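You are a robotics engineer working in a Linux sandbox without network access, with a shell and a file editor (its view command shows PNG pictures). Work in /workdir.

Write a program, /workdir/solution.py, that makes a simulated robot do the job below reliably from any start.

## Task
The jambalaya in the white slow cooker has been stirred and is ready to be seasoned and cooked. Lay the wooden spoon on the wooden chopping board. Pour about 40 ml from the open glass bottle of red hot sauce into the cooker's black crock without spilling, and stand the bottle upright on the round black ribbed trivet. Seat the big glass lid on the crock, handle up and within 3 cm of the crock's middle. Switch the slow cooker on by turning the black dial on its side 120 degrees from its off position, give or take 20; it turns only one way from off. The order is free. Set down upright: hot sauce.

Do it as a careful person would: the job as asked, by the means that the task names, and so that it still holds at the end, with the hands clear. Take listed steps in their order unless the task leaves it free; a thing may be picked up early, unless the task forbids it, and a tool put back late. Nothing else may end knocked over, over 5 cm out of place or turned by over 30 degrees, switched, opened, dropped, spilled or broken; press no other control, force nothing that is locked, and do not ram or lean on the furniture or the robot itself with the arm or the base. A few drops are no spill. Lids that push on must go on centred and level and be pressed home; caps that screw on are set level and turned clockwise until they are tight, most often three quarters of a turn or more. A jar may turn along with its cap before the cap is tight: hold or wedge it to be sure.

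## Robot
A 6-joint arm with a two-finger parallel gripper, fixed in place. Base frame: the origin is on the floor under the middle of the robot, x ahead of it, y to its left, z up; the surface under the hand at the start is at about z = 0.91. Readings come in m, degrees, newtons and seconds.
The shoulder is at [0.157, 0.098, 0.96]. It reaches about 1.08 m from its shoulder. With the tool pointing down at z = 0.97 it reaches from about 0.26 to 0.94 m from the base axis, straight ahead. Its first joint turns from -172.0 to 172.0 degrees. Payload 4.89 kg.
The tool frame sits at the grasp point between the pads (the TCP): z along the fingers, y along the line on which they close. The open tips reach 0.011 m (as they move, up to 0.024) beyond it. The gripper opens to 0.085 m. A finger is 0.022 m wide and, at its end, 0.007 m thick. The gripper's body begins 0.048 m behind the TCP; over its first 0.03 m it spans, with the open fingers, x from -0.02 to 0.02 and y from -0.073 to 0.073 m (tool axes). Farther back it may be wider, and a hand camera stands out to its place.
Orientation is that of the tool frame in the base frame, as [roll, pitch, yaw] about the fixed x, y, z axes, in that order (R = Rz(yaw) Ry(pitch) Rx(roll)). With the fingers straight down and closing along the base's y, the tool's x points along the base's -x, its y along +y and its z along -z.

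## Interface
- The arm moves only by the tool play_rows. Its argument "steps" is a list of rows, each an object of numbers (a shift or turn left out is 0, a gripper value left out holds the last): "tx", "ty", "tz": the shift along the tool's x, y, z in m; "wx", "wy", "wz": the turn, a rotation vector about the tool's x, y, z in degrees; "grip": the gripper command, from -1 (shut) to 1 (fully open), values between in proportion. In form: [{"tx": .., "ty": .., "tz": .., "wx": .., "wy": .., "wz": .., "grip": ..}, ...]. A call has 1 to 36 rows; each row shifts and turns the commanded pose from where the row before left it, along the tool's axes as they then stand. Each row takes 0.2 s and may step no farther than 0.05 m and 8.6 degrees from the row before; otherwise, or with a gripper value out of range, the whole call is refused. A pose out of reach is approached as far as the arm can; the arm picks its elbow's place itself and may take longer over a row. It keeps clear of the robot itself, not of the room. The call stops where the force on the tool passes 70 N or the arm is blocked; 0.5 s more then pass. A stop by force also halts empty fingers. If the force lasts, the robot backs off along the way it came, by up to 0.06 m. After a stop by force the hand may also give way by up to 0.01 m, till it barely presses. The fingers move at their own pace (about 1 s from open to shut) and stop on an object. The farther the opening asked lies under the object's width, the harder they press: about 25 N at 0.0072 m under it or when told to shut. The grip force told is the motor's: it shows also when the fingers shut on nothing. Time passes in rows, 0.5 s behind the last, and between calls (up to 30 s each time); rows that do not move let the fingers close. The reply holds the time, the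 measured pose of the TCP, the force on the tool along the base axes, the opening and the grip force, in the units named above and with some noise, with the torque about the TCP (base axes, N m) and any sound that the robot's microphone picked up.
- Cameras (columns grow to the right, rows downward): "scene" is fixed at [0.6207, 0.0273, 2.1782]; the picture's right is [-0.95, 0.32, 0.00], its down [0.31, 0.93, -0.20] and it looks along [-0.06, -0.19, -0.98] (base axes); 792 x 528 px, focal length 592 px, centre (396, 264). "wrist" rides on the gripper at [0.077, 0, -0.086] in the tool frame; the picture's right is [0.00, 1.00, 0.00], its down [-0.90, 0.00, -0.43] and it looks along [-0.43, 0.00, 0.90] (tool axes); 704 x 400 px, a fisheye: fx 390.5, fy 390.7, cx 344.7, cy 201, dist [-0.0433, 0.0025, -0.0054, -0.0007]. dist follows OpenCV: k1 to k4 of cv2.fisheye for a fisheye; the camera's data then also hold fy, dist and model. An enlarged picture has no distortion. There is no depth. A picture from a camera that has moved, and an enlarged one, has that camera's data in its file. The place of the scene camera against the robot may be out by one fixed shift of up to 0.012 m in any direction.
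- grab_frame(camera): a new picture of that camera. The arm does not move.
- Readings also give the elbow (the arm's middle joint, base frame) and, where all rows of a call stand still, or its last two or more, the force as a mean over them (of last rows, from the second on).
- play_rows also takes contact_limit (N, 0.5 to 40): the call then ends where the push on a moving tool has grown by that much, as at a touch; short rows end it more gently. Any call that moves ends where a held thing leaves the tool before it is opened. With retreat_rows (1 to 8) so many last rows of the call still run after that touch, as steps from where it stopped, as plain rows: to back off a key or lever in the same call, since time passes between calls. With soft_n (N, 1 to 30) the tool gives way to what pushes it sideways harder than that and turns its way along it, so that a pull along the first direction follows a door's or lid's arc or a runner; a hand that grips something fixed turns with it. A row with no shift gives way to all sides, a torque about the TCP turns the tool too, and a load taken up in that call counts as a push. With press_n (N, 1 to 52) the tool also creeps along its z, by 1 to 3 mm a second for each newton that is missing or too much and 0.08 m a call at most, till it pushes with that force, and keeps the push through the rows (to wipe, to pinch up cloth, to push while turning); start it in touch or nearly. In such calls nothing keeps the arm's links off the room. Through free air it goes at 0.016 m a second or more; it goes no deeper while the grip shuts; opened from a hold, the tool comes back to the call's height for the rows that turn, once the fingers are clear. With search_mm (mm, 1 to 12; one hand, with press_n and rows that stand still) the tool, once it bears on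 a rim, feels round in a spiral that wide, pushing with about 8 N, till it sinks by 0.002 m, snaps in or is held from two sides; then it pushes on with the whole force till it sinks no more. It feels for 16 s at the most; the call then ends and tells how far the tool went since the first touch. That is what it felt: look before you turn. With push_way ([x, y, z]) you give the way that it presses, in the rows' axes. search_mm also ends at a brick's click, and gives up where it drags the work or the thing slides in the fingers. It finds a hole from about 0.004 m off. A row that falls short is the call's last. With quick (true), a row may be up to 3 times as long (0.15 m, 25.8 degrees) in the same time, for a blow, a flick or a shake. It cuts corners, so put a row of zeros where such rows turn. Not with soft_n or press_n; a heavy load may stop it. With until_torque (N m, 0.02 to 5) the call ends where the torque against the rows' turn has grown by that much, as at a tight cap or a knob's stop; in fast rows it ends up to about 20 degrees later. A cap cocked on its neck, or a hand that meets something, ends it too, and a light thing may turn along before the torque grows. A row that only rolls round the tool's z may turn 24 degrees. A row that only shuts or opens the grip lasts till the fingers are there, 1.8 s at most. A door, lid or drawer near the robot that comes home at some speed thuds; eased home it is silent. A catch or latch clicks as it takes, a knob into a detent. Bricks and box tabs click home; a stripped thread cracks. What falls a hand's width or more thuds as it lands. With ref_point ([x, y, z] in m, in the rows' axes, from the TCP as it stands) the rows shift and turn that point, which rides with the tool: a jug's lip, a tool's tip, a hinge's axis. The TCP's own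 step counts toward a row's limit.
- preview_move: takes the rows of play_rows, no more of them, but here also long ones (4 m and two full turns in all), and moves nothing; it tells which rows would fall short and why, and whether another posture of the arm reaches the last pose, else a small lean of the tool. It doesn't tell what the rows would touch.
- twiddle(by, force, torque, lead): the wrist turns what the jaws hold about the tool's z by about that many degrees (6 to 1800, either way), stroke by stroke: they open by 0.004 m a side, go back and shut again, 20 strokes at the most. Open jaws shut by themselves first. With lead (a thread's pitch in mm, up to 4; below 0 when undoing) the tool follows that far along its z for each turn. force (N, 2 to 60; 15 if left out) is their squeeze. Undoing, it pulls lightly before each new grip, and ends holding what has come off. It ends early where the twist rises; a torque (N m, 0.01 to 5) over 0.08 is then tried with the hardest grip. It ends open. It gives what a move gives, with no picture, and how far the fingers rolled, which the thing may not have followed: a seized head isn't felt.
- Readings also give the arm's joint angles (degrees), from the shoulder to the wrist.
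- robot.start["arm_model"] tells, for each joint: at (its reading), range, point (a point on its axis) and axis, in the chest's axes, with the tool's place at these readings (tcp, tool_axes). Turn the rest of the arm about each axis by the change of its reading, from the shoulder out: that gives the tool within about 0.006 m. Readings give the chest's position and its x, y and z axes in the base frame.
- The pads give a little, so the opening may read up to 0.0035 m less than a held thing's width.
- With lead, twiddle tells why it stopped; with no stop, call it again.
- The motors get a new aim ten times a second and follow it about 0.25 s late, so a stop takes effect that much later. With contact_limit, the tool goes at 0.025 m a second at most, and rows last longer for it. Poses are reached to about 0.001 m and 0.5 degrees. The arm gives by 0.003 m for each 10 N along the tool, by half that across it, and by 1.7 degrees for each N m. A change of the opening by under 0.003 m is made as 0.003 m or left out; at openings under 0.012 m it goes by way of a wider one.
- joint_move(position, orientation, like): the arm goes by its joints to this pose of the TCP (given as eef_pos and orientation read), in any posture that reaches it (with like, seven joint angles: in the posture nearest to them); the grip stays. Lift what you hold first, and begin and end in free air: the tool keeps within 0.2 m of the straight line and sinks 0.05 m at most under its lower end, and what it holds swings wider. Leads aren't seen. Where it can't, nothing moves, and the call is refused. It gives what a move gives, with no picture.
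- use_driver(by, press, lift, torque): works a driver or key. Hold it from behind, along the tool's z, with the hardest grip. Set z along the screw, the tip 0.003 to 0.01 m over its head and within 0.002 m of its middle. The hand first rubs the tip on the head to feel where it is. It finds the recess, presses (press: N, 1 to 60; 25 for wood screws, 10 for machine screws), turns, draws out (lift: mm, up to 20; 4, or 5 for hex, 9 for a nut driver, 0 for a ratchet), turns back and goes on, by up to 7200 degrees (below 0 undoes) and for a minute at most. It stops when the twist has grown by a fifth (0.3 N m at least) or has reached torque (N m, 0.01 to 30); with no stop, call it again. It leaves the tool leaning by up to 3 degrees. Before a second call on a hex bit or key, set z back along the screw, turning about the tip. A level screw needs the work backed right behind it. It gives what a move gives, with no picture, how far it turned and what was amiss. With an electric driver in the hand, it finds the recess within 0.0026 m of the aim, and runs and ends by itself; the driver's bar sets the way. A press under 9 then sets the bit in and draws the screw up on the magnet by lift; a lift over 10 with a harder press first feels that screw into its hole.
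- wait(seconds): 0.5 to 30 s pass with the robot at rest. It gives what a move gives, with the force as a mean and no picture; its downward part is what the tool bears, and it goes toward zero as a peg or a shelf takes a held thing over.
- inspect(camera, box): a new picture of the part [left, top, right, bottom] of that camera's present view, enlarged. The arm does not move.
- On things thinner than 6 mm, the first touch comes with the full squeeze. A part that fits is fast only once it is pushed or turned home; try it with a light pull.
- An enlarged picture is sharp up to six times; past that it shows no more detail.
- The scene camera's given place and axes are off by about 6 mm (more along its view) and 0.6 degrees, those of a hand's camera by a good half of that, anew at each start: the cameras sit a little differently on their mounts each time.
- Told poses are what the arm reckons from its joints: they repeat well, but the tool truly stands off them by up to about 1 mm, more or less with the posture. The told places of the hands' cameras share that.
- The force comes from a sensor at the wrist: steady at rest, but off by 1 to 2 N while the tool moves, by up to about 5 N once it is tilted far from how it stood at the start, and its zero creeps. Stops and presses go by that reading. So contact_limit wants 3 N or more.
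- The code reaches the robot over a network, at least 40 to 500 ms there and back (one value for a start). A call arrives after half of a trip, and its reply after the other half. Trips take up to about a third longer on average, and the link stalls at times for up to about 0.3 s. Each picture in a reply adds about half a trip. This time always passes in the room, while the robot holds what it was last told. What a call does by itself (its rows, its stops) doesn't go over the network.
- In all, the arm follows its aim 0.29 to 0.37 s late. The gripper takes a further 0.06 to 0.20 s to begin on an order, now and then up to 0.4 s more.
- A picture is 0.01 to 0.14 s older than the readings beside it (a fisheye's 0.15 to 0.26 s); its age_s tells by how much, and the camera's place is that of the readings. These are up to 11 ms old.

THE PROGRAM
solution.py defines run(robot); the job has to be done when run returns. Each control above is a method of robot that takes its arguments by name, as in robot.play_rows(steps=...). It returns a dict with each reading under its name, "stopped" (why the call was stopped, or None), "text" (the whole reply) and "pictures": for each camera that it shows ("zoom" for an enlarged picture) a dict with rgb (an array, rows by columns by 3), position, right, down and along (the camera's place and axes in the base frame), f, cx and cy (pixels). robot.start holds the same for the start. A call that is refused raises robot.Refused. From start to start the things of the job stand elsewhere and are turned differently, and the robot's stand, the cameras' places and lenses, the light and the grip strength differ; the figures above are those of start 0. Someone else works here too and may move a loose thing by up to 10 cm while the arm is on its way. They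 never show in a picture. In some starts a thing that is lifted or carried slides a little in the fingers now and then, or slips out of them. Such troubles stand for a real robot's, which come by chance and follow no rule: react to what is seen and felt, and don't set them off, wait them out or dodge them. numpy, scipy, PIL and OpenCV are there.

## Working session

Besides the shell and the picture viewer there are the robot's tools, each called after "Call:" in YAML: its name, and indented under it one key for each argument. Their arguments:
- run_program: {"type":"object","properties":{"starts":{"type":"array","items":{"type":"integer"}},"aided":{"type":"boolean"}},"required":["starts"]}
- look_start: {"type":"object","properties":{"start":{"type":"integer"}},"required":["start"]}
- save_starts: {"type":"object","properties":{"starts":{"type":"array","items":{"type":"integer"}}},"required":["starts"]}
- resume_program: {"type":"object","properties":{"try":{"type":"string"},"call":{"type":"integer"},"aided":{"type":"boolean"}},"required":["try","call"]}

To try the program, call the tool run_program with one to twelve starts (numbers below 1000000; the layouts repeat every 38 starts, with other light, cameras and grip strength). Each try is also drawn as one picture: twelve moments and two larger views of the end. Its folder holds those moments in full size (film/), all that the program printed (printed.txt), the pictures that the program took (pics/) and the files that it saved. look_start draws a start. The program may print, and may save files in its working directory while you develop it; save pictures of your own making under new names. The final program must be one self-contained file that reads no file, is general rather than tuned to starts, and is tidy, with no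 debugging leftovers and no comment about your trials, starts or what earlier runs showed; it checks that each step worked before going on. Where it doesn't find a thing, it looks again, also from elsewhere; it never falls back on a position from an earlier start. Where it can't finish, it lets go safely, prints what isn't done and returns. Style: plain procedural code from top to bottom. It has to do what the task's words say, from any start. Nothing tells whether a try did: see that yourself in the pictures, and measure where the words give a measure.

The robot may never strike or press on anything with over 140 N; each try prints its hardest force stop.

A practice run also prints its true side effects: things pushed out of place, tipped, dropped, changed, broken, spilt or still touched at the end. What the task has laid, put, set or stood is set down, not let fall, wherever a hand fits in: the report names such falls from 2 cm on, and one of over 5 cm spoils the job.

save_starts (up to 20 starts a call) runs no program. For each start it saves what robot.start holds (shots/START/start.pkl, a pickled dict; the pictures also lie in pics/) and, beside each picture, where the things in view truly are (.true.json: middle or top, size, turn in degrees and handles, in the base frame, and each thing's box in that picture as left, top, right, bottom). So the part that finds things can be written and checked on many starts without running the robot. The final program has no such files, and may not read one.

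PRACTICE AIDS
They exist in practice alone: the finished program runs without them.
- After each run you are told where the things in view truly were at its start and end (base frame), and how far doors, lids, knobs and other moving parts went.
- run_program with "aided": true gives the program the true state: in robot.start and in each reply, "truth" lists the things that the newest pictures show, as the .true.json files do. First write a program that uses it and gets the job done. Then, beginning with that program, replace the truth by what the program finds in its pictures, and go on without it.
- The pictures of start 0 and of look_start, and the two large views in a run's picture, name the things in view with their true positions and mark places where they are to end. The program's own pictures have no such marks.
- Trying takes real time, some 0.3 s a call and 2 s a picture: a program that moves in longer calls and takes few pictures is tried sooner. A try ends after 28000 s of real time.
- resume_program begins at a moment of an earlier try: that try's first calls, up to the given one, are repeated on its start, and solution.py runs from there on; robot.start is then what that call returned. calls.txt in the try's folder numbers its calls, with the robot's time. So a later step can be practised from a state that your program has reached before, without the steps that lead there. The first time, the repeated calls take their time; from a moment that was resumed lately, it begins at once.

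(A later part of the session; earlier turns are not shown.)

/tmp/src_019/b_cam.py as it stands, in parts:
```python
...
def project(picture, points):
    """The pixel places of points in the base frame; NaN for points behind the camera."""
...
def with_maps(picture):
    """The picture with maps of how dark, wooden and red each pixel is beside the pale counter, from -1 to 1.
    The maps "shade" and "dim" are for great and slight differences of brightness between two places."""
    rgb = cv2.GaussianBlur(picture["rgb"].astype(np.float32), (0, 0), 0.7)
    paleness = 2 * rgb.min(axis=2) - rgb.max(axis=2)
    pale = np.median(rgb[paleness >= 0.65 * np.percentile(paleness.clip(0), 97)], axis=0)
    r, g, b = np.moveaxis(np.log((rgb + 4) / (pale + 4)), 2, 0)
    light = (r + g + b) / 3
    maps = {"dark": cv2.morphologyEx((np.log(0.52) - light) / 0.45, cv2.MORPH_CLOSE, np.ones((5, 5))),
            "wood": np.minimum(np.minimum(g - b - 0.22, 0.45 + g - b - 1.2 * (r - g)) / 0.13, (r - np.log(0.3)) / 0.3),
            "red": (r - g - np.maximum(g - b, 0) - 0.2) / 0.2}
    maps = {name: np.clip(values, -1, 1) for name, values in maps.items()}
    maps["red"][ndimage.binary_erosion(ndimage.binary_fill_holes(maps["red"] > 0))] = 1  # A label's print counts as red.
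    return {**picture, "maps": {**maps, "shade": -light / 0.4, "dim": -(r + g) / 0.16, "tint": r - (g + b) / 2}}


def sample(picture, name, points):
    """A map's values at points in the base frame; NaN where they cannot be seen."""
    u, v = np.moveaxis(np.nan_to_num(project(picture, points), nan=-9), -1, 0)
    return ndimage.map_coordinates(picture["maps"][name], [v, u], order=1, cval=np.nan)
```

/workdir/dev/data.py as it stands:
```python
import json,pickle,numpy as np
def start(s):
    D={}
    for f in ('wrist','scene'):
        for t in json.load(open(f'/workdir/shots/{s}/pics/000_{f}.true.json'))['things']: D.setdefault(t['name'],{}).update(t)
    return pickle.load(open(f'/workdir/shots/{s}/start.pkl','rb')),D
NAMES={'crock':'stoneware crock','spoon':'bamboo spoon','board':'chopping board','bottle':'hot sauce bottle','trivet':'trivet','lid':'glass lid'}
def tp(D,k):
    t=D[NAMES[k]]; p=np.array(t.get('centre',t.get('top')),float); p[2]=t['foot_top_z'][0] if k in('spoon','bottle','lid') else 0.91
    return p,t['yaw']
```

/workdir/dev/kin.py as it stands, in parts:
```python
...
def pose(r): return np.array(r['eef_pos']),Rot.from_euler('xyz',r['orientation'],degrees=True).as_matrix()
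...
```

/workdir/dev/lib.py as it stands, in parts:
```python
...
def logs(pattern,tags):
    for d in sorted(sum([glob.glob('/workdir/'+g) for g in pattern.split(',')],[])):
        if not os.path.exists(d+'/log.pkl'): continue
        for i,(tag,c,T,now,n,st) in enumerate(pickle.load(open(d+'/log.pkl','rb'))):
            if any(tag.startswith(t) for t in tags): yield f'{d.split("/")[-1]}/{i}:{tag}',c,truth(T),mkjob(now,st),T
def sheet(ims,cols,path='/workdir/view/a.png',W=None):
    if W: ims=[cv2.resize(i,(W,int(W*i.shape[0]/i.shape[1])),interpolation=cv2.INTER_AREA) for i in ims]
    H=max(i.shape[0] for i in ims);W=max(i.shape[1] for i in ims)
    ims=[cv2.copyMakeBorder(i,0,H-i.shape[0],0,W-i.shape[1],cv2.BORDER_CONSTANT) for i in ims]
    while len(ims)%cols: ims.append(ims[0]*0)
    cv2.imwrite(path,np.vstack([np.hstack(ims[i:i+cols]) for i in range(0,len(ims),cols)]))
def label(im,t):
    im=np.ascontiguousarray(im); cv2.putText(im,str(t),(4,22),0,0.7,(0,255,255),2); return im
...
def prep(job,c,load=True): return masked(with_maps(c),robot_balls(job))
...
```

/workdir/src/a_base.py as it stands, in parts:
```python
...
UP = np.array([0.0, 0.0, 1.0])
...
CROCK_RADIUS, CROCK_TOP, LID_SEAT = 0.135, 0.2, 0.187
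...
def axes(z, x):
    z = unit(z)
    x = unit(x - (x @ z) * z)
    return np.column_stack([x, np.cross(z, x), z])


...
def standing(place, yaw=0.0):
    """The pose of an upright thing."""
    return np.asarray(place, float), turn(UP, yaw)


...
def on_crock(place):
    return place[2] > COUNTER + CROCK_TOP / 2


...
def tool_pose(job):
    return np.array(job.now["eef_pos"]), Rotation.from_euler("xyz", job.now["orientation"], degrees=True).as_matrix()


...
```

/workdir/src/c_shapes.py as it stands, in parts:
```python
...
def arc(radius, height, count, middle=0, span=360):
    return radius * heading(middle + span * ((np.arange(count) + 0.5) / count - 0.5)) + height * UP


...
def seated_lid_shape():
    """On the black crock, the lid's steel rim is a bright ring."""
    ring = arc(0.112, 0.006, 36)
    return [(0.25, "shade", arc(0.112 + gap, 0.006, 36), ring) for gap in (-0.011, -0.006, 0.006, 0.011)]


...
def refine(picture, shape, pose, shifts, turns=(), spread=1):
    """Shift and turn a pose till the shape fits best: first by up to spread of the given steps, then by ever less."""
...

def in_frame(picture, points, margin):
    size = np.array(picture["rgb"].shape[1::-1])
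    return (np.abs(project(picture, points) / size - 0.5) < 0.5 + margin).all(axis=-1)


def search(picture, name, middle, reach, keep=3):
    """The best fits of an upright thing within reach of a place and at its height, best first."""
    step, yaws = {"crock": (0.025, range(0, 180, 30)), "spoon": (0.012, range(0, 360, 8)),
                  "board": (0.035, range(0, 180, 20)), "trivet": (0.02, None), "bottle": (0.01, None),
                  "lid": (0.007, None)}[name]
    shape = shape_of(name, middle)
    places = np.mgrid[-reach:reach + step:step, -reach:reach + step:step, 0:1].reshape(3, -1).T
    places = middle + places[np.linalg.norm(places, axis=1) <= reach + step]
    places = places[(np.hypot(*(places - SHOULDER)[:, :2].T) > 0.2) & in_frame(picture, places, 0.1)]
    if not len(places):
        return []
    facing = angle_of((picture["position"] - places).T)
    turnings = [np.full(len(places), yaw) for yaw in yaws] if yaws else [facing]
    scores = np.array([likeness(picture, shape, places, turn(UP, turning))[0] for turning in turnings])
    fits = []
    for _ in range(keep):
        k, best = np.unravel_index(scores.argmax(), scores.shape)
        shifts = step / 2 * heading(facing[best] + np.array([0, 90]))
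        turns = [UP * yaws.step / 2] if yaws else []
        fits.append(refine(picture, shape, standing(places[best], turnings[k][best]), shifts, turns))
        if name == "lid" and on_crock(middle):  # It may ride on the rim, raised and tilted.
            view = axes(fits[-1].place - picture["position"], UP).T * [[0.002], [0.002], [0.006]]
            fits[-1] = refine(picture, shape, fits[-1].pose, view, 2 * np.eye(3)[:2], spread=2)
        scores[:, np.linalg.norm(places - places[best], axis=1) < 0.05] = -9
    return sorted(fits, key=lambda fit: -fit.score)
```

```bash
cd /workdir/dev && cat > t_ring.py <<'E'
from lib import *
out={0:[],1:[]}
for n,c,T,job,TT in logs(sys.argv[1],['find_crock:','find_lid','confirm_lid','find_spoon']):
    if job.holding or 'crock' not in T or not hasattr(job,'mount'): continue
    p=T['crock'][0]+LID_SEAT*UP
    if not in_frame(c,p,-0.1): continue
    c={**c,"position":c["position"]+tool_pose(job)[1]@job.mount}; pic=prep(job,c)
    fs=search(pic,'lid',p,0.16)
    if not fs: continue
    f=fs[0]; on='lid' in T and on_crock(T['lid'][0])
    out[int(on)].append(round(f.score,2))
    if on: print(n,'%.2f'%f.score,(f.place-TT['lid']['centre']+0.039*UP)*1e3,TT['lid']['tilt'])
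print(np.sort(out[0]))
E
python t_ring.py 'runs/019*,runs/016*'
```

```text
016_start10/32:find_crock:wrist 0.96 [ 2.955 -1.714 -1.576] 0
016_start10/33:find_crock:wrist 0.96 [ 1.787 -2.35  -0.722] 0
016_start4/42:find_crock:wrist 1.00 [ 3.651 -0.241 -0.428] 0
016_start4/43:find_crock:wrist 1.00 [ 3.765 -0.232 -1.5  ] 0
016_start6/44:find_crock:wrist 0.98 [ 1.435 -0.435 -2.118] 0
016_start6/45:find_crock:wrist 0.98 [ 1.122 -0.399 -1.586] 0
016_start7/83:find_crock:wrist 0.95 [ 2.923 -0.784 -0.123] 0
016_start7/84:find_crock:wrist 0.95 [ 4.074 -0.699 -1.073] 0
016_start8/45:find_crock:wrist 0.92 [ 3.951  4.612 -1.716] 0
016_start8/46:find_crock:wrist 1.00 [ 5.965 -0.823 -1.876] 0
016_start9/40:find_crock:wrist 0.99 [ 4.164 -2.249 -1.526] 0
016_start9/41:find_crock:wrist 0.99 [ 3.683 -2.019 -1.145] 0
019_start11/29:find_crock:wrist 0.98 [2.218 1.04  0.484] 0
019_start11/30:find_crock:wrist 0.98 [ 2.397  1.285 -0.32 ] 0
019_start12/26:find_crock:wrist 0.99 [ 2.662  0.126 -0.782] 0
019_start12/27:find_crock:wrist 0.99 [ 3.251  0.063 -2.267] 0
019_start13/28:find_crock:wrist 0.96 [ 2.705 -0.89  -1.449] 0
019_start13/29:find_crock:wrist 0.96 [ 2.776 -0.939 -1.311] 0
019_start14/37:find_crock:wrist 0.96 [ 0.788 -1.079 -2.699] 0
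019_start14/38:find_crock:wrist 0.97 [ 0.477 -1.562 -2.835] 0
019_start15/31:find_crock:wrist 0.82 [5.948 3.871 1.123] 6
019_start15/32:find_crock:wrist 0.85 [5.417 3.466 1.679] 6
019_start15/33:find_lid:wrist 0.80 [6.444 4.377 0.745] 6
019_start15/34:confirm_lid:wrist 0.66 [5.973 3.99  0.032] 6
019_start15/35:find_crock:wrist 0.64 [-0.336  3.376  1.113] 6
019_start15/36:find_lid:wrist 0.61 [ 0.466  4.309 -1.191] 6
019_start15/37:confirm_lid:wrist 0.67 [6.3   3.942 0.75 ] 6
019_start15/38:find_crock:wrist 0.86 [8.17  0.968 0.151] 6
019_start15/39:find_lid:wrist 0.83 [7.452 2.55  0.777] 6
019_start15/43:find_lid:wrist 0.39 [-15.921  -2.621  -5.48 ] 6
019_start15/44:find_lid:wrist 0.39 [  7.294   1.329 -11.424] 6
019_start15/55:find_crock:wrist 0.80 [ 6.38   4.739 -0.14 ] 6
019_start15/56:find_lid:wrist 0.36 [23.425 13.932  2.317] 6
019_start15/57:confirm_lid:wrist 0.69 [3.691 2.66  1.488] 6
019_start15/58:find_crock:wrist 0.81 [8.18  2.968 0.053] 6
019_start15/59:find_crock:wrist 0.84 [5.804 3.613 1.338] 6
019_start15/62:find_crock:wrist 0.84 [5.809 3.34  1.205] 6
019_start15/65:find_crock:wrist 0.64 [0.044 3.606 0.008] 6
019_start15/69:find_crock:wrist 0.86 [6.216 1.881 2.059] 6
019_start16/32:find_crock:wrist 0.98 [ 2.049 -0.989  1.268] 0
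019_start16/33:find_crock:wrist 0.98 [ 2.808 -0.923 -0.233] 0
[0.48 0.57 0.57 0.59 0.59 0.59 0.59 0.6  0.6  0.61 0.62 0.62 0.62 0.62 0.62 0.63 0.63 0.63 0.63 0.64 0.64 0.64 0.64 0.65 0.66 0.66 0.66 0.67 0.67 0.67 0.68 0.68 0.69 0.69 0.69 0.69 0.69 0.69 0.69
 0.7  0.71]
```

```bash
cd /workdir/dev && cat > t_ring2.py <<'E'
from lib import *
ims=[]
for n,c,T,job,TT in logs(sys.argv[1],['find_crock:','find_lid','confirm_lid']):
    if job.holding or 'crock' not in T or not hasattr(job,'mount'): continue
    p=T['crock'][0]+LID_SEAT*UP
    if not in_frame(c,p,-0.2): continue
    c={**c,"position":c["position"]+tool_pose(job)[1]@job.mount}; pic=prep(job,c)
    f=search(pic,'lid',p,0.05,keep=1)[0]; on='lid' in T and on_crock(T['lid'][0])
    R=f.place+arc(0.112,0.006,72)@f.pose[1].T
    L=-0.4*sample(pic,'shade',R)
    print(n,int(on),'%.2f'%f.score,np.nanpercentile(L,[10,25,50,75,90]).round(2),'z %.0f'%((f.place-p)[2]*1e3))
    im=c['rgb'][...,::-1].copy()
    for u,v in project(c,R[::3]): cv2.circle(im,(int(u),int(v)),1,(0,255,0),-1)
    ims.append(label(im[20:340,170:530],'%d %.2f'%(on,f.score)))
sheet(ims[:20],5)
E
python t_ring2.py 'runs/019*,runs/016*'
```

```text
016_start10/2:find_crock:wrist 0 0.70 [-1.23 -0.82 -0.52 -0.34 -0.12] z 0
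016_start10/12:find_crock:wrist 0 0.61 [-1.64 -1.48 -1.09 -0.77 -0.61] z -13
016_start10/32:find_crock:wrist 1 0.97 [-0.01  0.05  0.12  0.16  0.2 ] z -1
016_start10/33:find_crock:wrist 1 0.97 [-0.    0.06  0.12  0.17  0.2 ] z -1
016_start4/2:find_crock:wrist 0 0.67 [-1.32 -1.08 -0.81 -0.3   0.18] z -8
016_start4/21:find_crock:wrist 0 0.62 [-1.4  -1.25 -1.01 -0.77 -0.61] z -13
016_start4/42:find_crock:wrist 1 1.00 [0.02 0.09 0.17 0.23 0.28] z -0
016_start4/43:find_crock:wrist 1 1.00 [-0.02  0.08  0.17  0.23  0.27] z -1
016_start6/2:find_crock:wrist 0 0.66 [-1.2  -0.88 -0.66 -0.42 -0.25] z -2
016_start6/17:find_crock:wrist 0 0.62 [-1.48 -1.3  -0.99 -0.63 -0.54] z -12
016_start6/20:find_crock:wrist 0 0.62 [-1.55 -1.4  -1.06 -0.64  0.02] z -1
016_start6/44:find_crock:wrist 1 0.98 [-0.04  0.04  0.1   0.15  0.22] z -2
016_start6/45:find_crock:wrist 1 0.98 [-0.03  0.06  0.11  0.16  0.22] z -2
016_start7/2:find_crock:wrist 0 0.69 [-0.98 -0.75 -0.49 -0.16  0.1 ] z -10
016_start7/21:find_crock:wrist 0 0.57 [-1.4  -1.18 -0.95 -0.76 -0.59] z -14
016_start7/83:find_crock:wrist 1 0.95 [0.07 0.11 0.17 0.22 0.26] z -0
016_start7/84:find_crock:wrist 1 0.96 [0.02 0.1  0.16 0.23 0.27] z -1
016_start8/2:find_crock:wrist 0 0.63 [-1.51 -1.09 -0.81 -0.42 -0.24] z -12
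016_start8/23:find_crock:wrist 0 0.62 [-1.78 -1.5  -1.07 -0.83 -0.6 ] z -15
016_start8/45:find_crock:wrist 1 0.92 [-0.57 -0.5  -0.27  0.2   0.28] z -1
016_start8/46:find_crock:wrist 1 1.00 [0.03 0.11 0.2  0.25 0.28] z -2
016_start9/2:find_crock:wrist 0 0.67 [-1.38 -1.13 -0.75 -0.36  0.13] z 0
016_start9/22:find_crock:wrist 0 0.64 [-1.66 -1.5  -1.12 -0.78 -0.61] z -12
016_start9/40:find_crock:wrist 1 0.99 [0.03 0.14 0.21 0.27 0.32] z -2
016_start9/41:find_crock:wrist 1 0.99 [0.05 0.13 0.21 0.26 0.29] z -1
019_start11/2:find_crock:wrist 0 0.66 [-1.24 -0.98 -0.68 -0.4  -0.12] z -2
019_start11/29:find_crock:wrist 1 0.98 [-0.06  0.02  0.11  0.17  0.2 ] z 1
019_start11/30:find_crock:wrist 1 0.98 [-0.03  0.03  0.12  0.17  0.19] z -1
019_start12/2:find_crock:wrist 0 0.69 [-1.23 -0.93 -0.63 -0.17  0.17] z -9
019_start12/26:find_crock:wrist 1 0.99 [0.06 0.13 0.2  0.26 0.29] z -1
019_start12/27:find_crock:wrist 1 0.99 [-0.05  0.11  0.17  0.23  0.27] z -2
019_start13/2:find_crock:wrist 0 0.68 [-1.19 -0.87 -0.55 -0.3   0.07] z -12
019_start13/28:find_crock:wrist 1 0.96 [0.03 0.09 0.13 0.18 0.21] z -2
019_start13/29:find_crock:wrist 1 0.96 [-0.01  0.06  0.14  0.19  0.21] z -2
019_start14/2:find_crock:wrist 0 0.63 [-1.41 -0.99 -0.71 -0.34 -0.09] z -4
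019_start14/37:find_crock:wrist 1 0.96 [-0.02  0.03  0.08  0.13  0.17] z -2
019_start14/38:find_crock:wrist 1 0.97 [-0.05  0.02  0.07  0.13  0.17] z -3
019_start15/2:find_crock:wrist 0 0.66 [-1.37 -1.23 -0.82 -0.39  0.13] z -2
019_start15/7:find_crock:wrist 0 0.65 [-1.46 -1.15 -0.89 -0.49 -0.12] z -2
019_start15/31:find_crock:wrist 1 0.82 [-0.09  0.03  0.21  0.26  0.32] z 7
019_start15/32:find_crock:wrist 1 0.85 [-0.09  0.04  0.19  0.26  0.31] z 10
019_start15/33:find_lid:wrist 1 0.80 [0.09 0.13 0.2  0.26 0.3 ] z 9
019_start15/34:confirm_lid:wrist 1 0.67 [-0.24 -0.06  0.06  0.2   0.24] z 8
019_start15/35:find_crock:wrist 1 0.65 [-0.7  -0.6  -0.3  -0.01  0.11] z 9
019_start15/36:find_lid:wrist 1 0.62 [-0.89 -0.62 -0.38 -0.02  0.12] z 7
019_start15/37:confirm_lid:wrist 1 0.68 [-0.28 -0.1   0.18  0.24  0.3 ] z 9
019_start15/38:find_crock:wrist 1 0.86 [-0.5  -0.24  0.06  0.23  0.33] z 11
019_start15/39:find_lid:wrist 1 0.82 [-0.63 -0.45 -0.02  0.22  0.32] z 9
019_start15/55:find_crock:wrist 1 0.80 [-0.35 -0.27  0.12  0.22  0.27] z 8
019_start15/56:find_lid:wrist 1 0.81 [-0.1  -0.03  0.13  0.23  0.29] z 7
019_start15/57:confirm_lid:wrist 1 0.69 [-0.3  -0.17  0.15  0.25  0.29] z 8
019_start15/58:find_crock:wrist 1 0.68 [-0.86 -0.55 -0.33 -0.25 -0.11] z -18
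019_start15/59:find_crock:wrist 1 0.84 [-0.08  0.05  0.19  0.24  0.31] z 9
019_start15/62:find_crock:wrist 1 0.84 [-0.07  0.01  0.17  0.24  0.3 ] z 10
019_start15/65:find_crock:wrist 1 0.64 [-0.73 -0.58 -0.32 -0.03  0.12] z 9
019_start15/69:find_crock:wrist 1 0.86 [-0.48 -0.21  0.    0.21  0.32] z 11
019_start16/2:find_crock:wrist 0 0.63 [-1.63 -1.43 -1.13 -0.93 -0.62] z 8
019_start16/32:find_crock:wrist 1 0.98 [-0.33 -0.25  0.01  0.2   0.26] z 2
019_start16/33:find_crock:wrist 1 0.98 [-0.36 -0.27  0.08  0.23  0.26] z 1
```

View /workdir/view/a.png

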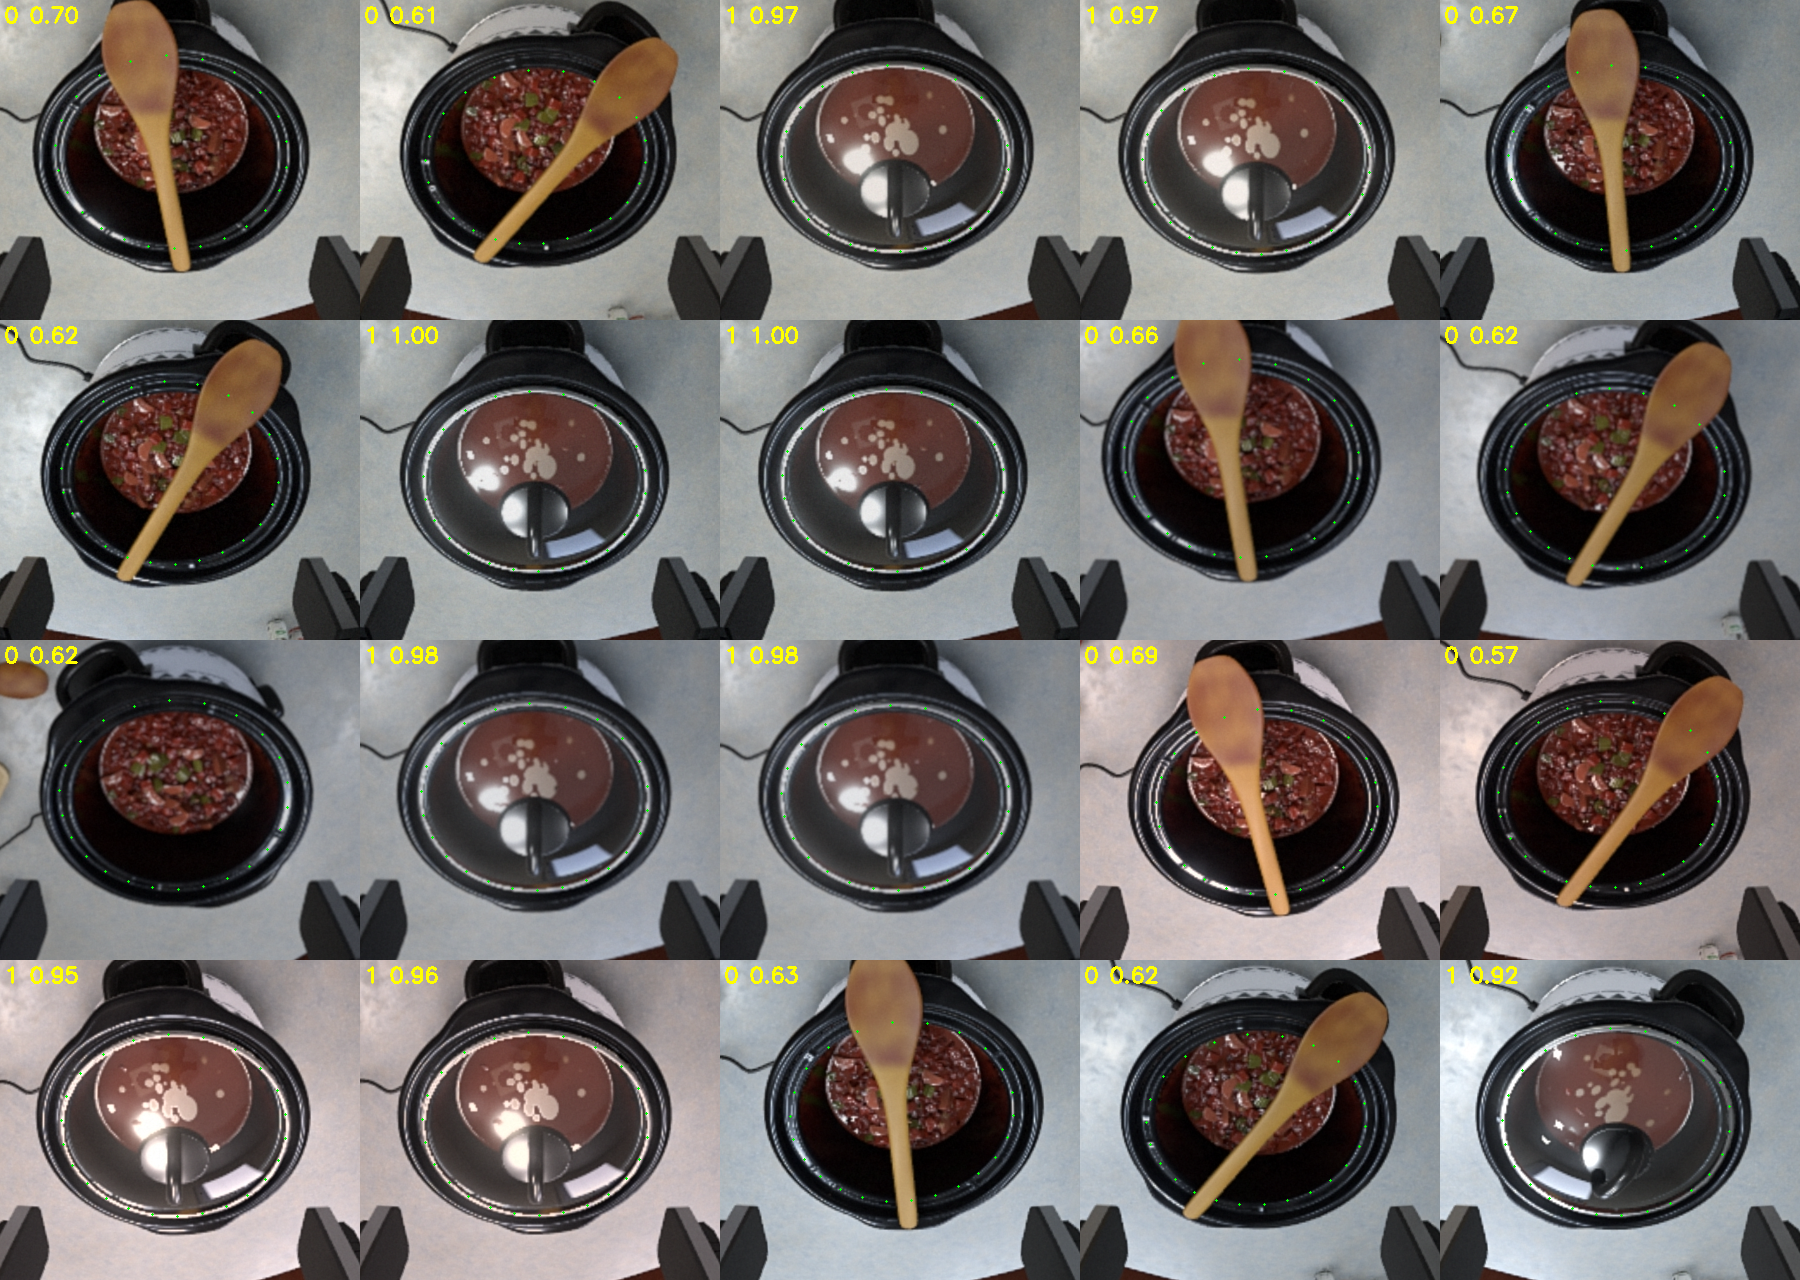

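```bash
cd /workdir && python - <<'E'
def sub(f,a,b):
    s=open(f).read(); assert s.count(a)==1,(f,a,s.count(a)); open(f,'w').write(s.replace(a,b))
sub('src/b_cam.py','''            "red": (r - g - np.maximum(g - b, 0) - 0.2) / 0.2}''','''            "red": (r - g - np.maximum(g - b, 0) - 0.2) / 0.2, "bright": (light + 0.4) / 0.3}''')
sub('src/b_cam.py','how dark, wooden and red each pixel','how dark, wooden, red and bright each pixel')
sub('src/c_shapes.py','''    return [(0.25, "shade", arc(0.112 + gap, 0.006, 36), ring) for gap in (-0.011, -0.006, 0.006, 0.011)]''','''    return [(0.25, "bright", ring, arc(0.112 + gap, 0.006, 36)) for gap in (-0.011, -0.006, 0.006, 0.011)]''')
E
cd dev; python t_ring.py 'runs/019*,runs/016*'
```

```text
016_start10/32:find_crock:wrist 0.95 [ 2.673 -1.285 -1.35 ] 0
016_start10/33:find_crock:wrist 0.94 [ 2.56  -1.488 -1.33 ] 0
016_start4/42:find_crock:wrist 0.99 [ 3.859  0.007 -1.459] 0
016_start4/43:find_crock:wrist 0.98 [ 3.742  0.096 -0.971] 0
016_start6/44:find_crock:wrist 0.97 [ 1.938 -0.146 -2.611] 0
016_start6/45:find_crock:wrist 0.97 [ 2.078 -0.322 -2.792] 0
016_start7/83:find_crock:wrist 0.92 [ 3.105 -0.039  1.292] 0
016_start7/84:find_crock:wrist 0.92 [ 2.141 -0.901  1.307] 0
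016_start8/45:find_crock:wrist 0.66 [2.936 2.223 1.664] 0
016_start8/46:find_crock:wrist 0.98 [ 5.706 -1.207 -1.971] 0
016_start9/40:find_crock:wrist 0.97 [ 4.093 -2.39  -1.77 ] 0
016_start9/41:find_crock:wrist 0.98 [ 4.337 -2.38  -2.837] 0
019_start11/29:find_crock:wrist 0.96 [2.002 0.879 0.933] 0
019_start11/30:find_crock:wrist 0.96 [ 2.609  1.019 -0.309] 0
019_start12/26:find_crock:wrist 0.96 [0.908 0.322 1.689] 0
019_start12/27:find_crock:wrist 0.96 [1.139 0.481 1.556] 0
019_start13/28:find_crock:wrist 0.93 [ 2.374 -0.143 -0.936] 0
019_start13/29:find_crock:wrist 0.94 [ 3.086 -0.614 -1.599] 0
019_start14/37:find_crock:wrist 0.95 [ 1.282 -0.722 -3.147] 0
019_start14/38:find_crock:wrist 0.95 [ 0.944 -0.396 -2.24 ] 0
019_start15/31:find_crock:wrist 0.76 [5.009 4.142 2.412] 6
019_start15/32:find_crock:wrist 0.78 [4.968 3.537 2.197] 6
019_start15/33:find_lid:wrist 0.71 [5.219 5.702 3.236] 6
019_start15/34:confirm_lid:wrist 0.37 [16.875 10.437  6.314] 6
019_start15/35:find_crock:wrist 0.44 [ 1.576  4.106 -1.084] 6
019_start15/36:find_lid:wrist 0.26 [24.087 17.101  6.083] 6
019_start15/37:confirm_lid:wrist 0.36 [16.4   10.427  6.789] 6
019_start15/38:find_crock:wrist 0.70 [6.551 0.898 0.653] 6
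019_start15/39:find_lid:wrist 0.62 [ 7.209  0.125 -1.753] 6
019_start15/43:find_lid:wrist 0.28 [ -1.605 -40.02   -8.394] 6
019_start15/44:find_lid:wrist 0.47 [24.457 -2.131 -3.984] 6
019_start15/55:find_crock:wrist 0.32 [13.775 10.988  7.132] 6
019_start15/56:find_lid:wrist 0.32 [17.33  11.676  8.643] 6
019_start15/57:confirm_lid:wrist 0.35 [19.192 11.279  4.854] 6
019_start15/58:find_crock:wrist 0.69 [ 8.66   2.405 -1.108] 6
019_start15/59:find_crock:wrist 0.78 [5.193 3.75  2.174] 6
019_start15/62:find_crock:wrist 0.78 [4.742 3.881 2.69 ] 6
019_start15/65:find_crock:wrist 0.44 [ 0.856  4.067 -1.191] 6
019_start15/69:find_crock:wrist 0.70 [6.773 0.944 0.099] 6
019_start16/32:find_crock:wrist 0.91 [ 3.005 -1.014 -0.66 ] 0
019_start16/33:find_crock:wrist 0.89 [ 2.25  -1.292  0.046] 0
[0.13 0.14 0.14 0.14 0.16 0.16 0.16 0.16 0.17 0.17 0.17 0.18 0.19 0.19 0.19 0.21 0.21 0.21 0.22 0.22 0.22 0.23 0.24 0.24 0.25 0.25 0.26 0.26 0.26 0.27 0.28 0.3  0.3  0.3  0.3  0.3  0.31 0.32 0.32
 0.38 0.41]
```

```bash
cd /workdir && python - <<'E'
def sub(f,a,b):
    s=open(f).read(); assert s.count(a)==1,(f,a,s.count(a)); open(f,'w').write(s.replace(a,b))
sub('src/c_shapes.py','''    return [(0.25, "bright", ring, arc(0.112 + gap, 0.006, 36)) for gap in (-0.011, -0.006, 0.006, 0.011)]''','''    beside = np.vstack([arc(0.112 + gap, 0.006, 36) for gap in (-0.011, -0.006, 0.006, 0.011)])
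    return [(0.7, "shade", beside, np.tile(ring, (4, 1))), (0.3, "bright", ring, None)]''')
sub('src/c_shapes.py','[[0.002], [0.002], [0.006]]','[[0.003], [0.003], [0.007]]')
sub('src/c_shapes.py','2 * np.eye(3)[:2], spread=2','3 * np.eye(3)[:2], spread=2')
E
cd dev; time python t_ring.py 'runs/019*,runs/016*'
```

```text
016_start10/32:find_crock:wrist 0.97 [ 2.977 -1.478 -1.3  ] 0
016_start10/33:find_crock:wrist 0.97 [ 1.573 -2.144 -0.541] 0
016_start4/42:find_crock:wrist 1.00 [ 3.389 -0.34  -0.704] 0
016_start4/43:find_crock:wrist 1.00 [ 4.136 -0.095 -1.467] 0
016_start6/44:find_crock:wrist 0.98 [ 1.896 -0.436 -2.738] 0
016_start6/45:find_crock:wrist 0.99 [ 1.495 -0.441 -2.156] 0
016_start7/83:find_crock:wrist 0.97 [ 2.977 -0.386  0.182] 0
016_start7/84:find_crock:wrist 0.96 [ 2.866 -0.739  0.287] 0
016_start8/45:find_crock:wrist 0.74 [ 3.941  4.115 -0.675] 0
016_start8/46:find_crock:wrist 1.00 [ 5.589 -0.836 -1.379] 0
016_start9/40:find_crock:wrist 0.99 [ 4.015 -2.016 -1.484] 0
016_start9/41:find_crock:wrist 1.00 [ 3.711 -1.955 -1.268] 0
019_start11/29:find_crock:wrist 0.98 [2.607 1.157 0.097] 0
019_start11/30:find_crock:wrist 0.98 [ 2.829  1.202 -0.53 ] 0
019_start12/26:find_crock:wrist 0.99 [ 2.713  0.063 -1.081] 0
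019_start12/27:find_crock:wrist 0.99 [ 2.871  0.451 -0.993] 0
019_start13/28:find_crock:wrist 0.97 [ 3.495 -1.513 -3.291] 0
019_start13/29:find_crock:wrist 0.97 [ 2.99  -0.81  -1.529] 0
019_start14/37:find_crock:wrist 0.97 [ 0.915 -0.807 -2.712] 0
019_start14/38:find_crock:wrist 0.98 [ 0.743 -1.468 -3.015] 0
019_start15/31:find_crock:wrist 0.87 [6.047 3.989 0.852] 6
019_start15/32:find_crock:wrist 0.89 [5.279 3.506 2.055] 6
019_start15/33:find_lid:wrist 0.86 [6.323 4.352 0.768] 6
019_start15/34:confirm_lid:wrist 0.33 [10.376 75.758 -4.503] 6
019_start15/35:find_crock:wrist 0.26 [  -6.717 -163.206    0.761] 6
019_start15/36:find_lid:wrist 0.30 [  95.018 -108.115  -24.223] 6
019_start15/37:confirm_lid:wrist 0.72 [6.556 4.518 0.637] 6
019_start15/38:find_crock:wrist 0.82 [6.702 1.46  1.219] 6
019_start15/39:find_lid:wrist 0.26 [122.531  74.882 -18.183] 6
019_start15/43:find_lid:wrist 0.29 [-91.203 144.627  -6.024] 6
019_start15/44:find_lid:wrist 0.30 [-130.678  -25.63    -8.527] 6
019_start15/55:find_crock:wrist 0.33 [ -35.934 -114.719  -14.787] 6
019_start15/56:find_lid:wrist 0.31 [ 71.31  -79.895 -22.375] 6
019_start15/57:confirm_lid:wrist 0.32 [ 1.544 83.582 16.928] 6
019_start15/58:find_crock:wrist 0.84 [7.868 3.136 0.493] 6
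019_start15/59:find_crock:wrist 0.89 [6.911 3.837 0.447] 6
019_start15/62:find_crock:wrist 0.89 [5.686 3.626 1.384] 6
019_start15/65:find_crock:wrist 0.25 [  79.658 -111.272   -7.412] 6
019_start15/69:find_crock:wrist 0.82 [6.674 1.782 1.101] 6
019_start16/32:find_crock:wrist 0.93 [ 2.749 -1.131 -0.315] 0
019_start16/33:find_crock:wrist 0.92 [ 2.257 -1.244 -0.316] 0
[0.22 0.23 0.25 0.25 0.25 0.27 0.27 0.27 0.27 0.27 0.28 0.28 0.29 0.29 0.29 0.29 0.29 0.3  0.3  0.31 0.32 0.32 0.32 0.32 0.33 0.33 0.33 0.34 0.34 0.34 0.34 0.34 0.34 0.35 0.35 0.35 0.35 0.36 0.37
 0.38 0.39]
real	0m53.670s
user	0m48.831s
sys	0m4.636s
```

```bash
cd /workdir && python - <<'E'
def sub(f,a,b):
    s=open(f).read(); assert s.count(a)==1,(f,a,s.count(a)); open(f,'w').write(s.replace(a,b))
sub('src/b_cam.py',''', "bright": (light + 0.4) / 0.3}''','''}''')
sub('src/b_cam.py','how dark, wooden, red and bright each pixel','how dark, wooden and red each pixel')
sub('src/c_shapes.py','''    beside = np.vstack([arc(0.112 + gap, 0.006, 36) for gap in (-0.011, -0.006, 0.006, 0.011)])
    return [(0.7, "shade", beside, np.tile(ring, (4, 1))), (0.3, "bright", ring, None)]''','''    return [(0.25, "shade", arc(0.112 + gap, 0.006, 36), ring) for gap in (-0.011, -0.006, 0.006, 0.011)]''')
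s=open('src/c_shapes.py').read()
i=s.index('        fits.append(refine(picture, shape, standing'); j=s.index('        scores[:, np.linalg.norm(places - places[best]')
s=s[:i]+'''        fit = refine(picture, shape, standing(places[best], turnings[k][best]), shifts, turns)
        fits.append(refine_ring(picture, fit) if name == "lid" and on_crock(middle) else fit)
'''+s[j:]
s=s.replace('''def in_frame(''','''def refine_ring(picture, fit):
    """The lid may ride on the crock's rim, raised and tilted. Only a bright ring counts: the bare crock has faint ones."""
    view = axes(fit.place - picture["position"], UP).T * [[0.003], [0.003], [0.007]]
    fit = refine(picture, seated_lid_shape(), fit.pose, view, 3 * np.eye(3)[:2], spread=2)
    fit.score *= 1 - np.mean(sample(picture, "shade", fit.place + arc(0.112, 0.006, 36) @ fit.pose[1].T) > 1.2)
    return fit


def in_frame(''')
open('src/c_shapes.py','w').write(s)
E
cd dev; time python t_ring.py 'runs/019*,runs/016*'
```

```text
016_start10/32:find_crock:wrist 0.96 [ 2.865 -1.543 -1.685] 0
016_start10/33:find_crock:wrist 0.96 [ 1.843 -2.241 -0.569] 0
016_start4/42:find_crock:wrist 1.00 [ 3.645 -0.239 -0.387] 0
016_start4/43:find_crock:wrist 1.00 [ 4.164 -0.078 -1.28 ] 0
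016_start6/44:find_crock:wrist 0.98 [ 1.472 -0.45  -2.176] 0
016_start6/45:find_crock:wrist 0.98 [ 1.496 -0.568 -2.375] 0
016_start7/83:find_crock:wrist 0.95 [ 3.054 -0.867 -0.441] 0
016_start7/84:find_crock:wrist 0.95 [ 4.147 -0.645 -1.126] 0
016_start8/45:find_crock:wrist 0.53 [ 3.759  4.703 -1.733] 0
016_start8/46:find_crock:wrist 1.00 [ 5.756 -0.847 -1.483] 0
016_start9/40:find_crock:wrist 0.99 [ 4.074 -2.201 -1.392] 0
016_start9/41:find_crock:wrist 0.99 [ 3.79  -2.059 -1.21 ] 0
019_start11/29:find_crock:wrist 0.98 [1.869 0.995 0.624] 0
019_start11/30:find_crock:wrist 0.98 [ 2.429  1.115 -0.201] 0
019_start12/26:find_crock:wrist 0.99 [ 2.938  0.033 -1.095] 0
019_start12/27:find_crock:wrist 0.99 [ 3.558 -0.182 -2.665] 0
019_start13/28:find_crock:wrist 0.96 [ 2.647 -0.798 -1.529] 0
019_start13/29:find_crock:wrist 0.96 [ 2.927 -1.013 -1.529] 0
019_start14/37:find_crock:wrist 0.96 [ 0.683 -1.074 -2.592] 0
019_start14/38:find_crock:wrist 0.97 [ 0.601 -1.69  -3.224] 0
019_start15/31:find_crock:wrist 0.82 [6.061 3.453 0.191] 6
019_start15/32:find_crock:wrist 0.85 [6.1   3.507 0.653] 6
019_start15/33:find_lid:wrist 0.80 [6.001 4.389 0.993] 6
019_start15/34:confirm_lid:wrist 0.66 [ 6.103  3.992 -0.243] 6
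019_start15/35:find_crock:wrist 0.36 [-0.046  3.374  0.961] 6
019_start15/36:find_lid:wrist 0.36 [ 1.494  5.215 -2.399] 6
019_start15/37:confirm_lid:wrist 0.69 [3.59  3.084 1.622] 6
019_start15/38:find_crock:wrist 0.79 [5.906 1.709 2.621] 6
019_start15/39:find_lid:wrist 0.62 [6.666 2.634 1.187] 6
019_start15/43:find_lid:wrist 0.22 [-39.623  28.121  -5.652] 6
019_start15/44:find_lid:wrist 0.29 [ 66.324 -65.932 -14.644] 6
019_start15/55:find_crock:wrist 0.78 [5.307 3.912 0.731] 6
019_start15/56:find_lid:wrist 0.24 [18.7   15.933  6.112] 6
019_start15/57:confirm_lid:wrist 0.69 [3.973 2.801 1.484] 6
019_start15/58:find_crock:wrist 0.81 [8.1   2.964 0.062] 6
019_start15/59:find_crock:wrist 0.84 [6.271 3.78  0.75 ] 6
019_start15/62:find_crock:wrist 0.84 [5.836 3.435 0.995] 6
019_start15/65:find_crock:wrist 0.55 [2.655 4.1   4.116] 6
019_start15/69:find_crock:wrist 0.82 [6.086 1.999 1.914] 6
019_start16/32:find_crock:wrist 0.98 [ 2.744 -0.959  0.462] 0
019_start16/33:find_crock:wrist 0.98 [ 1.983 -1.375  1.321] 0
[0.09 0.11 0.11 0.12 0.13 0.13 0.13 0.13 0.13 0.14 0.14 0.15 0.15 0.16 0.17 0.17 0.18 0.18 0.18 0.19 0.2  0.2  0.21 0.22 0.23 0.24 0.24 0.24 0.25 0.25 0.26 0.27 0.27 0.29 0.29 0.3  0.31 0.31 0.31
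 0.32 0.39]
real	0m47.944s
user	0m47.075s
sys	0m0.761s
```

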